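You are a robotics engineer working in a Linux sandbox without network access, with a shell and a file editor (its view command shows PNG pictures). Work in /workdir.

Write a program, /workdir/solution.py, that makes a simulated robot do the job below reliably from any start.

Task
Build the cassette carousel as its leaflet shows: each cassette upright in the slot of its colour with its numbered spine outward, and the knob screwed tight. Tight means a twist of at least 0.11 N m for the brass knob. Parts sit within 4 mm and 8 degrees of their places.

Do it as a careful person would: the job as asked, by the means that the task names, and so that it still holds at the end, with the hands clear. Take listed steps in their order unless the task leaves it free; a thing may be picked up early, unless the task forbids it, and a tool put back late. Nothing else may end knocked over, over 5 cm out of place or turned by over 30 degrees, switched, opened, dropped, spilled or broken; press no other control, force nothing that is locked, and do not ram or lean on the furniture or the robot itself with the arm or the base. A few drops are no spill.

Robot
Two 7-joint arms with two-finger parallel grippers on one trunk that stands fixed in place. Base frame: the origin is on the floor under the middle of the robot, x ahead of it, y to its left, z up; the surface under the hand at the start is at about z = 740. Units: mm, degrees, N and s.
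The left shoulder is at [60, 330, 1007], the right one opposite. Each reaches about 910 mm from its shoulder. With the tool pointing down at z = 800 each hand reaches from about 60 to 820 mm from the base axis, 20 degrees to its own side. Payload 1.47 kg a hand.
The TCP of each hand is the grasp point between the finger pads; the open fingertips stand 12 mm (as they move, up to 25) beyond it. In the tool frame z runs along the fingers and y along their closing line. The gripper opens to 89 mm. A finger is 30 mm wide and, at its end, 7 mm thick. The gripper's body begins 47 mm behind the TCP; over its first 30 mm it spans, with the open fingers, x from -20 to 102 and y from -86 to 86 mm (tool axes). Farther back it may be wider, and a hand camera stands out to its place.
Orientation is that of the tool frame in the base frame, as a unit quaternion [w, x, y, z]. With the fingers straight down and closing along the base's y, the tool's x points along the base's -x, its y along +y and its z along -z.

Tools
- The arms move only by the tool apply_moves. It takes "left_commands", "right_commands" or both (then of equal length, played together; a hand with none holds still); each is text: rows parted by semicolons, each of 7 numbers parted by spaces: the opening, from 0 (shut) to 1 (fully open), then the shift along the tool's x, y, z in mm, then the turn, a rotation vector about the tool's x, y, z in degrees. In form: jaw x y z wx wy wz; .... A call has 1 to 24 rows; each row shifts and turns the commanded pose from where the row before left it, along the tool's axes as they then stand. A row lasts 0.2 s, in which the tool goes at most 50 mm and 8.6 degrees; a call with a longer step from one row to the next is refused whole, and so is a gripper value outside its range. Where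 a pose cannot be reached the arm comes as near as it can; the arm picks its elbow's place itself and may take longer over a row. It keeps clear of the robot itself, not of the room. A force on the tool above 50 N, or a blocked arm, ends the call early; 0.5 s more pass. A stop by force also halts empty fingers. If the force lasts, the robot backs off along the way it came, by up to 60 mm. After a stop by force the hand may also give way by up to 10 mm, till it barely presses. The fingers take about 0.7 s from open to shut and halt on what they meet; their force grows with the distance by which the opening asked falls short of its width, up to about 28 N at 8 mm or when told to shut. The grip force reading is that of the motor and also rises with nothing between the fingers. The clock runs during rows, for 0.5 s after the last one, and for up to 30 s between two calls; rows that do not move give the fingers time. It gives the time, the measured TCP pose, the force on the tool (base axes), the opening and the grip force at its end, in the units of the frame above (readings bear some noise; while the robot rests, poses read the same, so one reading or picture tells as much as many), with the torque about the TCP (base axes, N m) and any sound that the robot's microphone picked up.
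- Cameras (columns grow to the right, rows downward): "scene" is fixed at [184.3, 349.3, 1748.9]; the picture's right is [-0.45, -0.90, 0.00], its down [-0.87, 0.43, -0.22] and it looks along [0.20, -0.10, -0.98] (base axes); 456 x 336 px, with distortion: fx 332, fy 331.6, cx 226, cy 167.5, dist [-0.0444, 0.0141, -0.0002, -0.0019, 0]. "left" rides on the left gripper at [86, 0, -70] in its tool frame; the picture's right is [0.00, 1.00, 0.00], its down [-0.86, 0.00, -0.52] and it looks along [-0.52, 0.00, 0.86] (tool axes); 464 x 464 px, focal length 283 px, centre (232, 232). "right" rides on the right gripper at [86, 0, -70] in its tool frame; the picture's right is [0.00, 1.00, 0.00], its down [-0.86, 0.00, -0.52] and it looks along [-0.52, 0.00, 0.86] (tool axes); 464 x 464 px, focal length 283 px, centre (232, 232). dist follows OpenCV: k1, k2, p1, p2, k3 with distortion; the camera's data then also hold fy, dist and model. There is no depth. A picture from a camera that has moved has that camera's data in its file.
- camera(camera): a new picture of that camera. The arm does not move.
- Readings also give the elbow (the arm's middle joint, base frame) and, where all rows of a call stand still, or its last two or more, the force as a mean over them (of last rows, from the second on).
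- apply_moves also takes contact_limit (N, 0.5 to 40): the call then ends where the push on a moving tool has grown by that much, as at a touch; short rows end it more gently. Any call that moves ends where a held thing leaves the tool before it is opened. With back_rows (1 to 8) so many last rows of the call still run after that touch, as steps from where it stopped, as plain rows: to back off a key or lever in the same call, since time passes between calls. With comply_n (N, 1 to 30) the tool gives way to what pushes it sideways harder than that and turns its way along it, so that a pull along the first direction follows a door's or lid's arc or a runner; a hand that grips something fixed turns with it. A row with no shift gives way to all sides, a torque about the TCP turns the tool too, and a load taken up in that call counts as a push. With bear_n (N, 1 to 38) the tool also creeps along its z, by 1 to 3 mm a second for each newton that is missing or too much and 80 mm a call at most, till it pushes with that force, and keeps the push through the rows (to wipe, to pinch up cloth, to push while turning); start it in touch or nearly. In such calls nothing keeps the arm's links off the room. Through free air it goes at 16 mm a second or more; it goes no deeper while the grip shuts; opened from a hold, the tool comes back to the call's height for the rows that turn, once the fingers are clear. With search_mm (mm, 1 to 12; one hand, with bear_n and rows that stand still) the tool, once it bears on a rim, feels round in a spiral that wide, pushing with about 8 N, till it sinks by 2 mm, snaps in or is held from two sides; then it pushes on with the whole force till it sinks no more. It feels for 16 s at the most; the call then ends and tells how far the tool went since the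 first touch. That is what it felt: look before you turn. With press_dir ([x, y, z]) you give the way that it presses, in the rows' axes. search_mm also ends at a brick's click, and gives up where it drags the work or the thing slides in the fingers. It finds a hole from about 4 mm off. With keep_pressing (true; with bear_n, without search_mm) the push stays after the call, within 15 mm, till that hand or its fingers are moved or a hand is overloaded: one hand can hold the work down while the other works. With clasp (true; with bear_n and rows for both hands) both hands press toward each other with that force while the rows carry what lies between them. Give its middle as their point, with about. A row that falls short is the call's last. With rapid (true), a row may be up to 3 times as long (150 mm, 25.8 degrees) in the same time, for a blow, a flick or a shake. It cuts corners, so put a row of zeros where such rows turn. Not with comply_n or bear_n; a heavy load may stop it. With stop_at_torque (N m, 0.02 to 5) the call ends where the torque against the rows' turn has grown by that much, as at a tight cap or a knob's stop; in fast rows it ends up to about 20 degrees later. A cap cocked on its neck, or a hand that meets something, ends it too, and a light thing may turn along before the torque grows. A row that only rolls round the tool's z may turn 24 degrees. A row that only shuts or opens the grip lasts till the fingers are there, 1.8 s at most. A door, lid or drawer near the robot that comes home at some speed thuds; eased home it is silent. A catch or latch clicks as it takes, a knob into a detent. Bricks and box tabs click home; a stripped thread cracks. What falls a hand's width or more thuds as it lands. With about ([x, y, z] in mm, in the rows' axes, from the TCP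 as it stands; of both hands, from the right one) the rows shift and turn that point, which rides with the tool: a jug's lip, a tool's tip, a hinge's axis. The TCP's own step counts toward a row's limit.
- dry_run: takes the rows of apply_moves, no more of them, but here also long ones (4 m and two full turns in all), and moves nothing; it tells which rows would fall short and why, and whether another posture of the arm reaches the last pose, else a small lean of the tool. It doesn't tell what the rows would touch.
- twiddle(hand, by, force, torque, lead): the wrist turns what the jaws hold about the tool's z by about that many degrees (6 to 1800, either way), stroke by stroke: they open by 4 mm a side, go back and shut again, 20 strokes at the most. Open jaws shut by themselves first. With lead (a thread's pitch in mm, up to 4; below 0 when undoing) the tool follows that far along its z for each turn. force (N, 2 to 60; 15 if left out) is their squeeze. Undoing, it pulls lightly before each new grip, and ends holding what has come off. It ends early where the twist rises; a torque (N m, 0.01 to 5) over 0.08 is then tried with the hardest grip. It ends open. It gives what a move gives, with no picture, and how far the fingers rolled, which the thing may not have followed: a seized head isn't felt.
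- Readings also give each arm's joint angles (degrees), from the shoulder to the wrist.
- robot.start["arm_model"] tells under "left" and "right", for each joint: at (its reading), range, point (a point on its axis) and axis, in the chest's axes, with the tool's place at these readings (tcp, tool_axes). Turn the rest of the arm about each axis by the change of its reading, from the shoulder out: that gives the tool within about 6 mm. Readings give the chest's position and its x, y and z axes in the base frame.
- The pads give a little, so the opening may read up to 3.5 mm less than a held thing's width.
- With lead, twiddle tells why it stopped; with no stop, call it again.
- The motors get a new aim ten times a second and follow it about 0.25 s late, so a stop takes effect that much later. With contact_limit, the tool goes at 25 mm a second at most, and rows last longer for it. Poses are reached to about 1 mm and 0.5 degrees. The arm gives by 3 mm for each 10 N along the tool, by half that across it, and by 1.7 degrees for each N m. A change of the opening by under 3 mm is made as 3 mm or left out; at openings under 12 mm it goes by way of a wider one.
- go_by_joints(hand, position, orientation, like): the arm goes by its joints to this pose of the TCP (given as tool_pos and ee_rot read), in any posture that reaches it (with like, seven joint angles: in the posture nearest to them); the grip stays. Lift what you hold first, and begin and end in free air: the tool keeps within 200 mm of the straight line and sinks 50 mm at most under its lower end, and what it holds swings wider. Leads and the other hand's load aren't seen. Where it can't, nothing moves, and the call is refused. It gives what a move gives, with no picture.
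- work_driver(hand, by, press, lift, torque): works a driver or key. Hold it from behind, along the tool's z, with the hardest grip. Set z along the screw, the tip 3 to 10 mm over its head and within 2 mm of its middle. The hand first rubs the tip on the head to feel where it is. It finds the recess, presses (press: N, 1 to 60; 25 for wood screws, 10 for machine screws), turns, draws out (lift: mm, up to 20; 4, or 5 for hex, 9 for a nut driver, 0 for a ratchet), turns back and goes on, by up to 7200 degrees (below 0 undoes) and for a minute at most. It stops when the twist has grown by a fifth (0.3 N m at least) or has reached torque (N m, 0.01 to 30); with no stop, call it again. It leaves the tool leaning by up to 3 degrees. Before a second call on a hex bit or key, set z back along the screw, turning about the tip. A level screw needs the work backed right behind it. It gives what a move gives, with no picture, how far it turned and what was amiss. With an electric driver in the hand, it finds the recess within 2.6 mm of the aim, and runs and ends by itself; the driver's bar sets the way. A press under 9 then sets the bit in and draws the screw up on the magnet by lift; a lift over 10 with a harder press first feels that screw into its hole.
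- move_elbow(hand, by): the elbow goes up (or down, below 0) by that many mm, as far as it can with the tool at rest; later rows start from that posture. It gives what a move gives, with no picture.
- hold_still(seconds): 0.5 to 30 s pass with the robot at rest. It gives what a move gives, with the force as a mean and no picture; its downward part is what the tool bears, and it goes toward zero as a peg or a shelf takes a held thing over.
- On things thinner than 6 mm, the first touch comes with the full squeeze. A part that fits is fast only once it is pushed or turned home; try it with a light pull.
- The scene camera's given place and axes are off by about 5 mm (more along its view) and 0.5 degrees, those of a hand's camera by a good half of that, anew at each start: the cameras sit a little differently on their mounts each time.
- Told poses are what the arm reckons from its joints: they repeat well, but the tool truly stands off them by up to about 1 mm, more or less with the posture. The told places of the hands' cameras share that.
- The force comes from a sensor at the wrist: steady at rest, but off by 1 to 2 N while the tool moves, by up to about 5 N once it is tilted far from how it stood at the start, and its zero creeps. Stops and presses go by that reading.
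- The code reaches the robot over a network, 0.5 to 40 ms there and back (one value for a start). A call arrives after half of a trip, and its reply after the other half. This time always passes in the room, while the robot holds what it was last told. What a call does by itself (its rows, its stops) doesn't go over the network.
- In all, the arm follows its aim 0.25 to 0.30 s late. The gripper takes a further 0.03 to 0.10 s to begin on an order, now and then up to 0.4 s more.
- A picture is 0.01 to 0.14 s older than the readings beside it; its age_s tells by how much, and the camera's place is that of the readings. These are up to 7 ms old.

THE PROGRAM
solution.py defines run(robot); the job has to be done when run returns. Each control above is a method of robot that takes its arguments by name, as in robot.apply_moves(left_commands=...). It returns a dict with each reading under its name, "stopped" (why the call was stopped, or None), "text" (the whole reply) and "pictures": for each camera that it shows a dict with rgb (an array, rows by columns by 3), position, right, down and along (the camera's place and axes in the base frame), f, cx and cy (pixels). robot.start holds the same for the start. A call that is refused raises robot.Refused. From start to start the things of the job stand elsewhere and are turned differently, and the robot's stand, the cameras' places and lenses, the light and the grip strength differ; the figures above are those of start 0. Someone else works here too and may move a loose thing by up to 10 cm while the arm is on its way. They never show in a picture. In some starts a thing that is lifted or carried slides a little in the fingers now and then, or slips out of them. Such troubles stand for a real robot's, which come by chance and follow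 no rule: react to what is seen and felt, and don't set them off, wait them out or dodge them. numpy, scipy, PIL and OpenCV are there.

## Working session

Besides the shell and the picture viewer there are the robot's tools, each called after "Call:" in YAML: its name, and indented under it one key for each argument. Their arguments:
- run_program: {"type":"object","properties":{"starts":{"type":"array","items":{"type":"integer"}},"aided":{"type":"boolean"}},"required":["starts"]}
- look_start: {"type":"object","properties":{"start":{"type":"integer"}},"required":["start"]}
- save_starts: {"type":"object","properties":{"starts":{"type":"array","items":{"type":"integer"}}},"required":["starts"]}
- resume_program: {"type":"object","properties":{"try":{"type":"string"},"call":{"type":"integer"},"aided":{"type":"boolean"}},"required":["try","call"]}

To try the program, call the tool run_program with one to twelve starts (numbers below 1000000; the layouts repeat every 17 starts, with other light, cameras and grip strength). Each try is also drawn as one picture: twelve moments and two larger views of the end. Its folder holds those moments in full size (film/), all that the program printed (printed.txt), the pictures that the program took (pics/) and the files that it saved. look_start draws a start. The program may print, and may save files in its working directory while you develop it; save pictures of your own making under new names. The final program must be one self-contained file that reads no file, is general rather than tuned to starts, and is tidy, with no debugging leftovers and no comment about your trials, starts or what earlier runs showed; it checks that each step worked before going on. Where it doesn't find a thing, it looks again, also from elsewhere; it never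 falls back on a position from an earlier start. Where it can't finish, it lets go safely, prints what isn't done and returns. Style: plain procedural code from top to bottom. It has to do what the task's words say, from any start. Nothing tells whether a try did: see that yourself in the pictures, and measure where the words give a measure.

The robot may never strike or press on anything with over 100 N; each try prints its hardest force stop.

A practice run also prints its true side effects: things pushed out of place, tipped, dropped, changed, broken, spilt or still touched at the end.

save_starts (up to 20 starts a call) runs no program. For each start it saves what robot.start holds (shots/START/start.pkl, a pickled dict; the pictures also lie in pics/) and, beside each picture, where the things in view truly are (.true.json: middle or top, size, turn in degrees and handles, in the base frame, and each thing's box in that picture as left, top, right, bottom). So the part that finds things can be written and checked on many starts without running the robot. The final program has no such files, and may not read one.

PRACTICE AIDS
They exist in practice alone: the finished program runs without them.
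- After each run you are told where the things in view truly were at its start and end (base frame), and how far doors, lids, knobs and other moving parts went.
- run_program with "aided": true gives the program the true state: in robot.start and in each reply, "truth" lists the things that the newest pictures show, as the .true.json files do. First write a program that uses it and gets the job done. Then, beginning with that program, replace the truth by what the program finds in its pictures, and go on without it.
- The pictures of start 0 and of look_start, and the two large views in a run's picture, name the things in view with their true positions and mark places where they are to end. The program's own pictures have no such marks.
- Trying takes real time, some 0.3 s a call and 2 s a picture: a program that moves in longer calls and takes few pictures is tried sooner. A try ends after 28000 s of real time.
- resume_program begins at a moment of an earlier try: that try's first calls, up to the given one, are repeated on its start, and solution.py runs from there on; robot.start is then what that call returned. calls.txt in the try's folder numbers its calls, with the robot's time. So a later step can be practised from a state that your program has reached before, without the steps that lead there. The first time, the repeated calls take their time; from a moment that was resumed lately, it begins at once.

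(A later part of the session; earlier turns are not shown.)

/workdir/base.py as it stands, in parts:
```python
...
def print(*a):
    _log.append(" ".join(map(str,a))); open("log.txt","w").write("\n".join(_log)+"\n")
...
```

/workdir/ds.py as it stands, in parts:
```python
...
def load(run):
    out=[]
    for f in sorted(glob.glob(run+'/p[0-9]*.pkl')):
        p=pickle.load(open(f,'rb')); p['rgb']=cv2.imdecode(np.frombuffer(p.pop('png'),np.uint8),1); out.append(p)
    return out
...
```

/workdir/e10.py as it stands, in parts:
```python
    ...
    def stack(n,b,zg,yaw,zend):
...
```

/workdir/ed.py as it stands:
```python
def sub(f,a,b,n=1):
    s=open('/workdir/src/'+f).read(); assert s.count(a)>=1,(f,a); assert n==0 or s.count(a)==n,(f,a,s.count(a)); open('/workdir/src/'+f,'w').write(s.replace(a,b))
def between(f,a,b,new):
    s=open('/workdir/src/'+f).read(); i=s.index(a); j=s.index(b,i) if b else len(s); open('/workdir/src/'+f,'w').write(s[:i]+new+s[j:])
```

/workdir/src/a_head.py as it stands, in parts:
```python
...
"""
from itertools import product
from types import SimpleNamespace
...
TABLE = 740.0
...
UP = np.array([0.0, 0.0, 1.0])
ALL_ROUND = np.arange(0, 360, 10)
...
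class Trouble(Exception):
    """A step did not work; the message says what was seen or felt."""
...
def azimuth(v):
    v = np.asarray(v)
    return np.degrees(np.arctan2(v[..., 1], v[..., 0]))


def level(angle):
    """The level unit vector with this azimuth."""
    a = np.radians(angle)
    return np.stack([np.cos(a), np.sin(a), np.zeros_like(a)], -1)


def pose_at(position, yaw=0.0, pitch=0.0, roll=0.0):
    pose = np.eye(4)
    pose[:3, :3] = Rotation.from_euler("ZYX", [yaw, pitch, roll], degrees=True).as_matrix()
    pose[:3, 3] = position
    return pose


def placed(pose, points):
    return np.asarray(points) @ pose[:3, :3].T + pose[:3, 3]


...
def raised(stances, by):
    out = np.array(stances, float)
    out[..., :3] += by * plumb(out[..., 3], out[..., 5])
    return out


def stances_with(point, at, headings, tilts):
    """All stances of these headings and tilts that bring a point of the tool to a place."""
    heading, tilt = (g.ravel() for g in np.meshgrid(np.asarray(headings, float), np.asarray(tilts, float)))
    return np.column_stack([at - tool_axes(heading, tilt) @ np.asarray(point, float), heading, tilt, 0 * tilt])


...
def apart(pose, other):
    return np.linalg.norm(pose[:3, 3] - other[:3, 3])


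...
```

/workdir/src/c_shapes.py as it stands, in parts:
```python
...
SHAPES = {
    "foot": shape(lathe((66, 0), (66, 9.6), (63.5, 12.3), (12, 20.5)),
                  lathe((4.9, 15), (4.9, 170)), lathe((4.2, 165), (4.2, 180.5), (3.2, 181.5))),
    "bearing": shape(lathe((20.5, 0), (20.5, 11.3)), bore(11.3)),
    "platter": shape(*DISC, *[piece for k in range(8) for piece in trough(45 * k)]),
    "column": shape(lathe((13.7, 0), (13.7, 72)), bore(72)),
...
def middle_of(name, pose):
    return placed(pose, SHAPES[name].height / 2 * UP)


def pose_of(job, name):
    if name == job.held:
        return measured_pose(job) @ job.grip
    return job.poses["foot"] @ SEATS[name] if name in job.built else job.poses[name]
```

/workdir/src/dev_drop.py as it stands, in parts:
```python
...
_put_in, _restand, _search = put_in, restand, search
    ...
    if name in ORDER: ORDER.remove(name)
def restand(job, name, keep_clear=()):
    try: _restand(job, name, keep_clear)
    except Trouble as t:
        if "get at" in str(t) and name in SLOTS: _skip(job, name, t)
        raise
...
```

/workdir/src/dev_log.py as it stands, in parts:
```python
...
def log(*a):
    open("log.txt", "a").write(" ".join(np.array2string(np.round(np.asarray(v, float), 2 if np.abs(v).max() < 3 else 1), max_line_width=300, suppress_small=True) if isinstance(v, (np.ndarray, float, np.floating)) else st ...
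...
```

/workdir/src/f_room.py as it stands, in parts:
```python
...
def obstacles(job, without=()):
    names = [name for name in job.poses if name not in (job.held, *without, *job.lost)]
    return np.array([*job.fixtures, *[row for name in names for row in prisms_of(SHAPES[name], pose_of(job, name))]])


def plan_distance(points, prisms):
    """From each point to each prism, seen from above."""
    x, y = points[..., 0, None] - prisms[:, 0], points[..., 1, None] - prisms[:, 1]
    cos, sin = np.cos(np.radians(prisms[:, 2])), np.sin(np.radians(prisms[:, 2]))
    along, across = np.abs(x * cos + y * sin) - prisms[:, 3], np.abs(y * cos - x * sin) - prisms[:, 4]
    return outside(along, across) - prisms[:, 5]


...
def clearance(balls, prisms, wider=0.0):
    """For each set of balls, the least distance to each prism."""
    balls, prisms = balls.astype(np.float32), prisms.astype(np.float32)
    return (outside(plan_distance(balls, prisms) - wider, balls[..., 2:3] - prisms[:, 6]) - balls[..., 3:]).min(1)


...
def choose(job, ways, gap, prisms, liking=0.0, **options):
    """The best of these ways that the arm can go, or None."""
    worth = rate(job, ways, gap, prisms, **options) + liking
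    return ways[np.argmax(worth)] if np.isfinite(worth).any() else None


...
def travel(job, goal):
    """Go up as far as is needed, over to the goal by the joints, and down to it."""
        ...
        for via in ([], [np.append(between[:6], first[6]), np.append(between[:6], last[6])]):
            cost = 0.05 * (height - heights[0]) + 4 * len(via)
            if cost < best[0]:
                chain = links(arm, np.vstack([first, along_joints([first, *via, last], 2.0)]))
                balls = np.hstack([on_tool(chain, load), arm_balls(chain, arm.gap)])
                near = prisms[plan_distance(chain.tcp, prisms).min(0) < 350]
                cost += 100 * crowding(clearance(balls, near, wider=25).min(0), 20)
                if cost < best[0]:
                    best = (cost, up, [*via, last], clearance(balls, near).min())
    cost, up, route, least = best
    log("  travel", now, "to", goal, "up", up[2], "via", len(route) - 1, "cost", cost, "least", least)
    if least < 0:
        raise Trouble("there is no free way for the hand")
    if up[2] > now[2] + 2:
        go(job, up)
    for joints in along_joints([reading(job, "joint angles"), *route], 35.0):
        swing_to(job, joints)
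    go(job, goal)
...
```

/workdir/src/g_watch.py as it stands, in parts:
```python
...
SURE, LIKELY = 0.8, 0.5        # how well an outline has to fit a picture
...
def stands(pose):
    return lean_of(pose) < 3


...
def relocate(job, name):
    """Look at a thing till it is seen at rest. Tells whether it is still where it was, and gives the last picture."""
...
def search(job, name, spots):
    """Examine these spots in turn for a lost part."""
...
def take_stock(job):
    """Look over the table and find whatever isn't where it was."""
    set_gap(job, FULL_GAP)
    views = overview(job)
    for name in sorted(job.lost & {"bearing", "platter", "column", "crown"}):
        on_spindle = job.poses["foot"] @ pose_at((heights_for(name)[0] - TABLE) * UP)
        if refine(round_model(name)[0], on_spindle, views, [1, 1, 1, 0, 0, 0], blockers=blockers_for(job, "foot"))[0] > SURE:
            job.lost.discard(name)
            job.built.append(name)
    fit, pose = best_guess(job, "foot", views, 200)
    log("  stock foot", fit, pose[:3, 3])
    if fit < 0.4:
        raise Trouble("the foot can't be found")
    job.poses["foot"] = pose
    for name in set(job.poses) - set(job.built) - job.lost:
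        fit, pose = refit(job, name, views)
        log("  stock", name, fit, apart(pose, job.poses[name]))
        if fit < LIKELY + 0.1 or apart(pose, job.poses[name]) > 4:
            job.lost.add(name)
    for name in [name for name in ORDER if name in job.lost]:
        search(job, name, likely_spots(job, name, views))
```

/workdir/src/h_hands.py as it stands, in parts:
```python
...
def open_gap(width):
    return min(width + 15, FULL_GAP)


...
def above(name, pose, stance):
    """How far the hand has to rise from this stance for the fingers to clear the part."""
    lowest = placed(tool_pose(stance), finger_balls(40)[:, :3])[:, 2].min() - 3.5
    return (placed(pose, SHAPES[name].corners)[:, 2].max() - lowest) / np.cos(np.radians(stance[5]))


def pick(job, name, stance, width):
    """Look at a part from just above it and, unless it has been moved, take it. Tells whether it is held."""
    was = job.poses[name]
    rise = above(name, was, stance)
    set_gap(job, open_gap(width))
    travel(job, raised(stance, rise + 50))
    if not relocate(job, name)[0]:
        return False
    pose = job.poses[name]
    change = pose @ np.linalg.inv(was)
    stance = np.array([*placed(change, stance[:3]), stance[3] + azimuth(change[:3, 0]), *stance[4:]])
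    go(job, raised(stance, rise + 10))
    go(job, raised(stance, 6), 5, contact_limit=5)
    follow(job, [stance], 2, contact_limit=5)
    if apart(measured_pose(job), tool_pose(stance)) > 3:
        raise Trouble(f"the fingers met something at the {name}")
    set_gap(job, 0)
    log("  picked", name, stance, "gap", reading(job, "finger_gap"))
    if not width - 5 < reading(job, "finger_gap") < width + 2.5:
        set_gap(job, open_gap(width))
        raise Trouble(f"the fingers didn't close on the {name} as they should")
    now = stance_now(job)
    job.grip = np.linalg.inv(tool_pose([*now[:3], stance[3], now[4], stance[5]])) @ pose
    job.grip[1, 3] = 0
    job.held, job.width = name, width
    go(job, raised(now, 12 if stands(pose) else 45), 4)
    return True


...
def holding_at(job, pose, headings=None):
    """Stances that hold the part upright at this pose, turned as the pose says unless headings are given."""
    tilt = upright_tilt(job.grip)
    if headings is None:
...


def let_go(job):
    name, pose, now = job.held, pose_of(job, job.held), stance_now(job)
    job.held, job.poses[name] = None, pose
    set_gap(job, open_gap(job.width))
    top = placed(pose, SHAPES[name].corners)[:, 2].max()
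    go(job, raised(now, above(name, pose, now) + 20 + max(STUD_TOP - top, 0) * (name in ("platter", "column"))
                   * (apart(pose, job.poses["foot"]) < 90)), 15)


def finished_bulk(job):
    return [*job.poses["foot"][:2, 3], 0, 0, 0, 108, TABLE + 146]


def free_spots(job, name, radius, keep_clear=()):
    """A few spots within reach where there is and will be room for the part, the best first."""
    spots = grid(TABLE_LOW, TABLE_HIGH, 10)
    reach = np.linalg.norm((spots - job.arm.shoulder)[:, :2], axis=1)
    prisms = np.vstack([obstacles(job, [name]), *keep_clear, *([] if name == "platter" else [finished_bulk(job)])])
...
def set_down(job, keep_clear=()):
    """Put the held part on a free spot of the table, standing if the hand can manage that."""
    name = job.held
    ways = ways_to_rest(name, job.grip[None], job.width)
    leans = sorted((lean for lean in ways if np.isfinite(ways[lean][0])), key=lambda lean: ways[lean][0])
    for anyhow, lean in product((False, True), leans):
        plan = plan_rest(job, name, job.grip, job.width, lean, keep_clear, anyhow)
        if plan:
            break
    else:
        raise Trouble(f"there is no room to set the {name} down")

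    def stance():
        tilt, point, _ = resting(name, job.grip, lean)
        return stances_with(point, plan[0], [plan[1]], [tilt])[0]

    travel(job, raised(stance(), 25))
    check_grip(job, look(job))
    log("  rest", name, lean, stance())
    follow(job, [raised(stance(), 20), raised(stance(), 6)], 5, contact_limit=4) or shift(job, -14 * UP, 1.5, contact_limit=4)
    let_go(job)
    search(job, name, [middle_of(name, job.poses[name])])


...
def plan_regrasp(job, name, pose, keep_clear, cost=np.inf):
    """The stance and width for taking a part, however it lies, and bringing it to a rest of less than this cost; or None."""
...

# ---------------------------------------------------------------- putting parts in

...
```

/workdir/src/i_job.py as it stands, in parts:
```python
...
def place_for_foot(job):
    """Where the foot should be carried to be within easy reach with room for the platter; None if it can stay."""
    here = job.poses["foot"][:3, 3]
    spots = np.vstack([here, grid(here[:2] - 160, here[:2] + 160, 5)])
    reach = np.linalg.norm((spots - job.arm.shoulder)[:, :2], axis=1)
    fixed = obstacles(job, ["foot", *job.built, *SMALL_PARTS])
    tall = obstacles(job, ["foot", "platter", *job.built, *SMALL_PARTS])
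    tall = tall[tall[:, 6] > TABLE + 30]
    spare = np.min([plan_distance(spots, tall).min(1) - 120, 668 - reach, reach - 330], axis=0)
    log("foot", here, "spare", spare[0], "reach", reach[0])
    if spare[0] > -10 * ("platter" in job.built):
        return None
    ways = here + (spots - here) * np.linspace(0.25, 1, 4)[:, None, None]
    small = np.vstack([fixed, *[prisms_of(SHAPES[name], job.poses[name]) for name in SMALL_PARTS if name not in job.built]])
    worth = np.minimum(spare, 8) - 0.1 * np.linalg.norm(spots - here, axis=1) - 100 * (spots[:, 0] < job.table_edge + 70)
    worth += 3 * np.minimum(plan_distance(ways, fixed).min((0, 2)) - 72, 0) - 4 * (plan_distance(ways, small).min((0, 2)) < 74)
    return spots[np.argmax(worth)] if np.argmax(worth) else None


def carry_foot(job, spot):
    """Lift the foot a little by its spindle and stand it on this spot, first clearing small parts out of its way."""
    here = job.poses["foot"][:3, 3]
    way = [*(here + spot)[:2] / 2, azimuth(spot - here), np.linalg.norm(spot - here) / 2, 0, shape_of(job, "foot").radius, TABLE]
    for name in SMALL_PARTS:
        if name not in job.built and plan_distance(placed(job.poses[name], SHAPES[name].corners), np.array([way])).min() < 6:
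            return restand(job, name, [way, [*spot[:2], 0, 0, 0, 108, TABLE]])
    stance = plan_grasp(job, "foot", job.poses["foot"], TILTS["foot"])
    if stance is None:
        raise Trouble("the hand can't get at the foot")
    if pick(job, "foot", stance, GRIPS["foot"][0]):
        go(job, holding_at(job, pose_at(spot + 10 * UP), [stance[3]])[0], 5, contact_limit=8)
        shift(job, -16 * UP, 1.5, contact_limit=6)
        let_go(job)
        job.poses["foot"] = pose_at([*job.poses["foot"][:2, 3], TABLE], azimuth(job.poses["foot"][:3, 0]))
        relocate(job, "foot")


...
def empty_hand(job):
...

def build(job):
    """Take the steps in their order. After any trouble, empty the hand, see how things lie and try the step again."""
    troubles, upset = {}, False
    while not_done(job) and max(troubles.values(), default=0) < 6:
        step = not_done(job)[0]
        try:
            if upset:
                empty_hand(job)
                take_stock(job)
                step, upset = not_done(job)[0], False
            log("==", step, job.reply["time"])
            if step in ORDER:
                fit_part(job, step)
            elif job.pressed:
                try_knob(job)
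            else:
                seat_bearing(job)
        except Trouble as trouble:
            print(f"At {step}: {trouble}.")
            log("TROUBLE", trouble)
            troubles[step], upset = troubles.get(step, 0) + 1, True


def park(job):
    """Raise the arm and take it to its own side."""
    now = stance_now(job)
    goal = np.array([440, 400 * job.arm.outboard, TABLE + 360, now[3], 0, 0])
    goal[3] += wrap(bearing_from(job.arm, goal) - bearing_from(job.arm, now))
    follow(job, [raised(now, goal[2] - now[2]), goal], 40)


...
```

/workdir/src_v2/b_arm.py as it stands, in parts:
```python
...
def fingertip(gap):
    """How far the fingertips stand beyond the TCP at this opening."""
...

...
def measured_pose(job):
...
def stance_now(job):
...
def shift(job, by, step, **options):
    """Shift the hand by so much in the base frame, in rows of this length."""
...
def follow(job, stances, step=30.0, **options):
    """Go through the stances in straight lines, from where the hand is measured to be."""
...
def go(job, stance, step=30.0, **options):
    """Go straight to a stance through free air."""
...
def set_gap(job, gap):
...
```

View /workdir/v/m2.png

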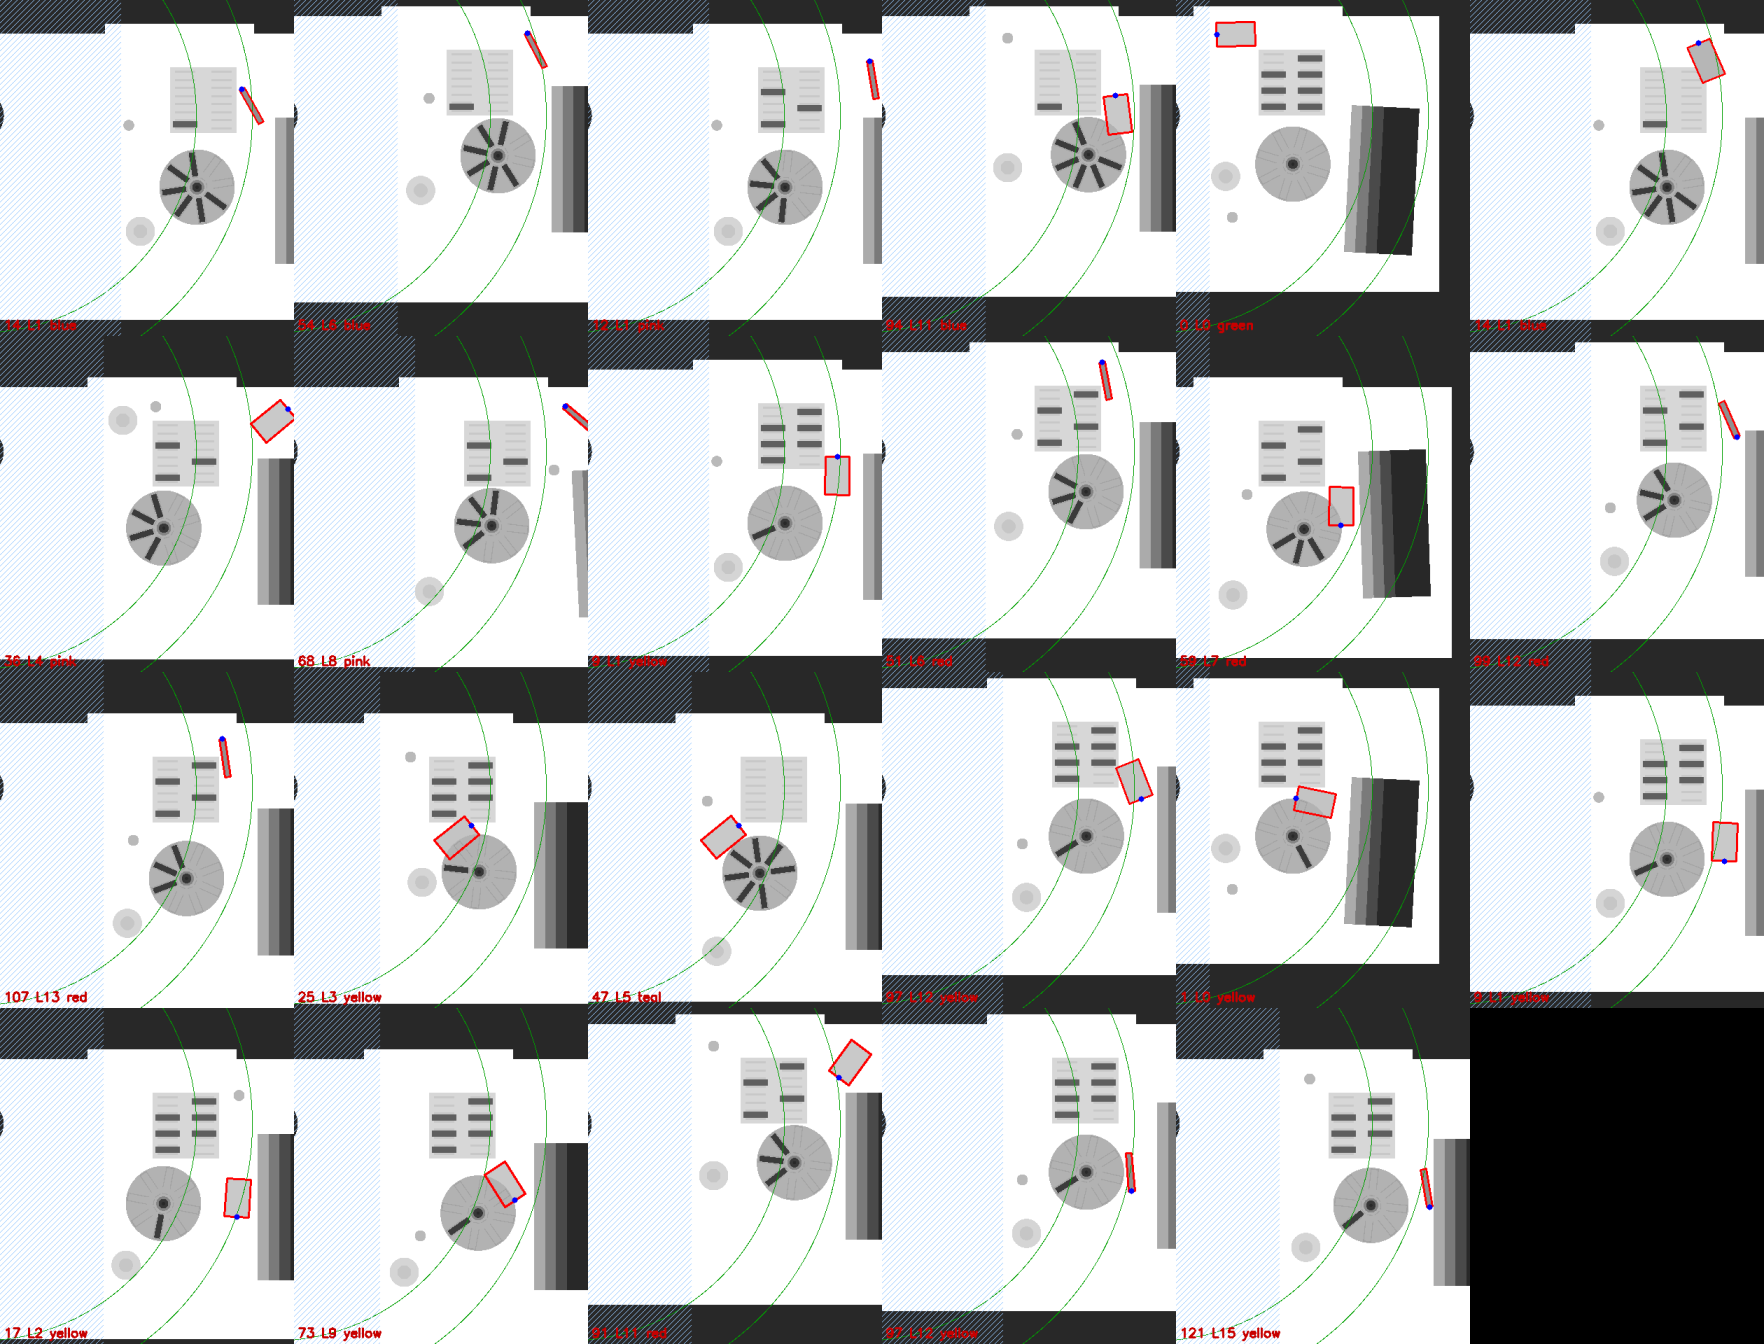

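```bash
cd /workdir && python3 - <<'E'
from ed import *
between('h_hands.py','def let_go','def finished_bulk','''def let_go(job):
    """Open the fingers and raise them clear of the part, and of the spindle if they are beside it."""
    name, pose, now = job.held, pose_of(job, job.held), stance_now(job)
    job.held, job.poses[name] = None, pose
    set_gap(job, open_gap(job.width))
    spindle = above("foot", job.poses["foot"], now) if name in ("platter", "column") else 0
    go(job, raised(now, max(above(name, pose, now), spindle * (apart(pose, job.poses["foot"]) < 90)) + 20), 15)


def lower(job, by):
    """Lower the hand by up to so much, till it or its load bears on something; a second touch confirms the first."""
    bottom = stance_now(job)[2] - by
    for _ in range(2):
        shift(job, (bottom - stance_now(job)[2]) * UP, 2, contact_limit=4)


''')
sub('h_hands.py','''    follow(job, [raised(stance(), 20), raised(stance(), 6)], 5, contact_limit=4) or shift(job, -14 * UP, 1.5, contact_limit=4)
''','''    follow(job, [raised(stance(), 12)], 5, contact_limit=4)
    lower(job, 22)
''')
sub('h_hands.py','''    pose = job.poses[name]
    change = pose @ np.linalg.inv(was)
''','''    pose = job.poses[name]
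    if not stands(was) and apart(pose, was) > 3:
        job.lost.add(name)
        raise Trouble(f"the {name} doesn't lie as it seemed to")
    change = pose @ np.linalg.inv(was)
''')
between('h_hands.py','def restand','# ---------------------------------------------------------------- putting parts in','''def in_the_way(job, name):
    """A loose part that keeps the hand from this one, or None if taking others away wouldn't help."""
    here = middle_of(name, job.poses[name])
    distances = {other: np.linalg.norm(middle_of(other, job.poses[other]) - here) for other in job.poses if other not in (name, *job.built)}
    near = [other for other in sorted(distances, key=distances.get) if distances[other] < 220 and other not in ("foot", "platter")]
    for group in (*combinations(near, 1), *combinations(near[:4], 2), near):
        if group and plan_regrasp(SimpleNamespace(**{**vars(job), "lost": set(group)}), name, job.poses[name], ()):
            return group[0]
    return None


def drags(job, name):
    """Ways to draw a lying part along by a point on its top, as that point's start and end and the pose to expect; the best first."""
    pose, model, prisms, found = job.poses[name], SHAPES[name], obstacles(job, [name]), []
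    points, tall = placed(pose, model.edges[:, 0]), prisms[prisms[:, 6] > TABLE + 30]
    prisms = prisms[(prisms[:, 6] > points[:, 2].min() + 2) & (plan_distance(points, prisms).min(0) > -2)]
    for share, heading, length in product((0.15, 0.85), ALL_ROUND[::3], (35, 70)):
        start, tail = placed(pose, np.outer([share, 1 - share], model.height * UP))
        start[2] = points[np.linalg.norm((points - start)[:, :2], axis=1) < 36, 2].max()
        end = start + length * level(heading)
        change = pose_at(end, azimuth(end - tail) - azimuth(start - tail)) @ pose_at(-start)
        middle = middle_of(name, change @ pose)
        if plan_distance(placed(change, points), prisms).min() > -3 and middle[0] > job.table_edge + 50:
            room = min(plan_distance(middle, tall).min(), 130)
            found.append((room - 0.5 * max(np.linalg.norm((middle - job.arm.shoulder)[:2]) - 600, 0), start, end, change @ pose))
    return [way[1:] for way in sorted(found, key=lambda way: -way[0])]


def plan_drag(job, name):
    """The hand's way for drawing a part to where it can be gripped, or at least toward open table; or None."""
    ways, prisms = [], obstacles(job, [name])
    for start, end, pose in drags(job, name):
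        first, last = (stances_with([-12, 0, fingertip(0)], at, ALL_ROUND[::2], [0, 15, 30, 45, 60]) for at in (start, end))
        way = choose(job, np.stack([first, last, raised(first, 70), raised(last, 70)], 1), 0, prisms)
        if way is not None and plan_regrasp(job, name, pose, ()):
            return way
        ways += [] if way is None else [way]
    return ways[0] if ways else None


def drag(job, name):
    """Press the shut fingertips on a part that can't be gripped where it lies, and draw it along."""
    way = plan_drag(job, name)
    if way is None:
        raise Trouble(f"the hand can't get at the {name}")
    log("  drag", name, way[0], way[1] - way[0])
    set_gap(job, 0)
    travel(job, way[2])
    go(job, raised(way[0], 12), 10, contact_limit=5)
    lower(job, 20)
    shift(job, (way[1] - way[0])[:3], 4, bear_n=6, press_dir=(-UP @ measured_pose(job)[:3, :3]).tolist())
    go(job, way[3], 10)
    job.lost.add(name)
    search(job, name, [middle_of(name, job.poses[name]) + (way[1] - way[0])[:3] / 2])


def restand(job, name, keep_clear=(), depth=0):
    """Take a part that lies badly or is in the way, and set it down on a free spot; or take one step toward that."""
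    plan = plan_regrasp(job, name, job.poses[name], keep_clear)
    if plan:
        if pick(job, name, *plan):
            set_down(job, keep_clear)
        return
    other = in_the_way(job, name) if depth < 2 else None
    if other:
        log("  in the way", other)
        restand(job, other, [*keep_clear, [*middle_of(name, job.poses[name])[:2], 0, 0, 0, 130, TABLE]], depth + 1)
    elif stands(job.poses[name]):
        raise Trouble(f"the hand can't get at the {name}")
    else:
        drag(job, name)


''')
sub('a_head.py','import product','import combinations, product')
sub('f_room.py','''                    best = (cost, up, [*via, last], clearance(balls, near).min())
''','''                    gaps = clearance(balls, near)
                    best = (cost, up, [*via, last], (gaps - np.minimum(gaps[0] - 3, 0)).min())
''')
sub('i_job.py','''    if spare[0] > -10 * ("platter" in job.built):
''','''    if spare[0] > 0 or "platter" in job.built and 320 < reach[0] < 680:
''')
sub('i_job.py','''        go(job, holding_at(job, pose_at(spot + 10 * UP), [stance[3]])[0], 5, contact_limit=8)
        shift(job, -16 * UP, 1.5, contact_limit=6)
        let_go(job)
        job.poses["foot"] = pose_at([*job.poses["foot"][:2, 3], TABLE], azimuth(job.poses["foot"][:3, 0]))
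        relocate(job, "foot")
''','''        go(job, holding_at(job, pose_at(spot + 12 * UP), [stance[3]])[0], 5, contact_limit=15)
        put_foot_down(job)
        relocate(job, "foot")
''')
sub('i_job.py','''def carry_foot(job''','''def put_foot_down(job):
    lower(job, 20)
    let_go(job)
    job.poses["foot"] = pose_at([*job.poses["foot"][:2, 3], TABLE], azimuth(job.poses["foot"][:3, 0]))


def carry_foot(job''')
sub('i_job.py','''        shift(job, -16 * UP, 1.5, contact_limit=6)
        let_go(job)
        job.poses["foot"] = pose_at([*job.poses["foot"][:2, 3], TABLE], azimuth(job.poses["foot"][:3, 0]))
    elif''','''        put_foot_down(job)
    elif''')
sub('i_job.py','''def park(job):''','''def finish(job):
    """Leave the hand empty and clear of everything. A part that can't be set on a free spot is lowered where it is."""
    for _ in range(3):
        try:
            return empty_hand(job)
        except Trouble as trouble:
            print(f"While clearing away: {trouble}.")
        with suppress(Trouble):
            if job.held:
                lower(job, stance_now(job)[2] - TABLE)
                let_go(job)


def park(job):''')
sub('i_job.py','''        build(job)
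        empty_hand(job)
''','''        build(job)
        finish(job)
''')
sub('a_head.py','from itertools','from contextlib import suppress\nfrom itertools')
sub('g_watch.py','''        if fit < LIKELY + 0.1 or apart(pose, job.poses[name]) > 4:''','''        if fit < (LIKELY + 0.1 if stands(pose) else SURE) or apart(pose, job.poses[name]) > 3:''')
sub('dev_drop.py','''def restand(job, name, keep_clear=()):
    try: _restand(job, name, keep_clear)''','''def restand(job, name, keep_clear=(), depth=0):
    try: _restand(job, name, keep_clear, depth)''')
E
./mk.sh dev_log.py; cat > m6.py <<'E'
import mock,pickle,glob,sys,time,numpy as np
S=mock.S
R=[r for f in sorted(glob.glob('v/c[01]_*.pkl')) for r in pickle.load(open(f,'rb')) if r[4]==sys.argv[1]][int(sys.argv[2])::2]
for i,k,name,job,_,_ in R:
    t=time.time(); mock.OUT.clear()
    if sys.argv[1]=='blocked':
        o=S.in_the_way(job,name); print(i,k,name,o,o and bool(S.plan_regrasp(job,o,job.poses[o],[[*S.middle_of(name,job.poses[name])[:2],0,0,0,130,740]])),round(time.time()-t),flush=True)
    else:
        n=len(S.drags(job,name)); w=S.plan_drag(job,name); print(i,k,name,'flat' if abs(job.poses[name][2,1])>.7 else 'edge',n,None if w is None else (w[0,3:5].round().tolist(),(w[1]-w[0])[:2].round().tolist()),'solves' if any('regrasp' in l for l in mock.OUT) else '-',round(time.time()-t),flush=True)
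E
export OMP_NUM_THREADS=1 OPENBLAS_NUM_THREADS=1; (timeout 280 python3 m6.py blocked 0 >v/a.txt & timeout 280 python3 m6.py blocked 1 > v/b.txt; wait); paste v/a.txt v/b.txt; (timeout 280 python3 m6.py none 0 >v/a.txt & timeout 280 python3 m6.py none 1 > v/b.txt; wait); cat v/a.txt v/b.txt
```

```text
100 12 pink blue True 2	114 14 orange pink True 2
44 5 pink None None 24	46 5 blue None None 0
50 6 orange purple True 1	96 12 green yellow True 2
106 13 orange blue True 1	44 5 pink None None 60
70 8 blue None None 58	11 1 red pink True 3
13 1 purple blue True 2	49 6 yellow red True 3
67 8 red blue True 2	121 15 yellow orange True 1
1 0 yellow purple True 2	9 1 yellow blue True 1
45 5 purple None None 37	67 8 red knob False 4
69 8 purple blue True 2	121 15 yellow red True 1
11 1 red blue True 3	99 12 red pink True 3
129 16 yellow pink True 2	
14 1 blue edge 27 ([40.0, 45.0], [18.0, 30.0]) solves 5
12 1 pink edge 45 None - 1
0 0 green flat 23 ([180.0, 15.0], [-35.0, -61.0]) solves 1
36 4 pink flat 41 ([340.0, 45.0], [-70.0, 0.0]) solves 1
9 1 yellow flat 23 ([20.0, 30.0], [35.0, -61.0]) solves 3
59 7 red flat 14 ([100.0, 15.0], [0.0, 70.0]) - 2
107 13 red edge 27 ([60.0, 45.0], [-35.0, 61.0]) solves 1
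47 5 teal flat 11 ([260.0, 45.0], [-61.0, 35.0]) solves 1
1 0 yellow flat 25 ([80.0, 15.0], [35.0, 61.0]) solves 1
17 2 yellow flat 29 ([40.0, 30.0], [-35.0, 61.0]) solves 2
91 11 red flat 42 ([40.0, 30.0], [-30.0, 18.0]) solves 1
121 15 yellow edge 19 ([20.0, 30.0], [-35.0, 61.0]) solves 1
54 6 blue edge 42 ([340.0, 45.0], [-61.0, -35.0]) solves 1
94 11 blue flat 11 ([340.0, 15.0], [0.0, 35.0]) - 3
14 1 blue flat 43 ([340.0, 30.0], [-61.0, -35.0]) solves 2
68 8 pink edge 44 ([20.0, 45.0], [0.0, -70.0]) solves 1
51 6 red edge 27 ([80.0, 45.0], [-61.0, 35.0]) solves 1
99 12 red edge 34 ([20.0, 30.0], [-61.0, 35.0]) solves 3
25 3 yellow flat 20 ([0.0, 60.0], [-61.0, 35.0]) solves 1
97 12 yellow flat 25 ([60.0, 30.0], [-61.0, -35.0]) solves 1
9 1 yellow flat 19 ([20.0, 30.0], [-61.0, 35.0]) solves 2
73 9 yellow flat 14 ([40.0, 0.0], [35.0, 61.0]) solves 1
97 12 yellow edge 25 ([320.0, 30.0], [0.0, -70.0]) solves 3
```

```bash
cd /workdir && ls && wc -l src/*.py solution.py && cat mk.sh && cat dev_log.py && cat dev_drop.py
```

```text
__pycache__
ba.py
base.py
col.pkl
crop.py
data
dims.pkl
ds.py
e1.py
e10.py
e11.py
e12.py
e2.py
e3.py
e4.py
e5.py
e6.py
e7.py
e8.py
e9.py
ed.py
fit.py
fit2.py
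lay.pkl
lay.py
lens.pkl
m1.py
m2.py
m3.py
m4.py
m5.py
m6.py
mk.sh
mock.py
mont.py
ov1.py
ov2.py
pics
pr.sh
runs
s7.pkl
shots
sift.py
solution.py
src
src_v1
src_v2
st.sh
start0
states.pkl
strips.pkl
t1.py
t10.py
t11.py
t12.py
t13.py
t14.py
t15.py
t2.py
t3.py
t4.py
t5.py
t6.py
t7.py
t8.py
t9.py
t_ik.py
v
   128 src/a_head.py
   159 src/b_arm.py
   129 src/c_shapes.py
   212 src/d_vision.py
    37 src/dev_drop.py
    38 src/dev_log.py
    24 src/dev_stats.py
    32 src/dev_survey.py
   195 src/e_find.py
   192 src/f_room.py
   297 src/g_watch.py
   408 src/h_hands.py
   299 src/i_job.py
  2057 solution.py
  4207 total
#!/bin/bash
cd /workdir/src; cat [a-z]_*.py "$@" > ../solution.py; python3 -m py_compile ../solution.pycat: dev_log.py: No such file or directory
```

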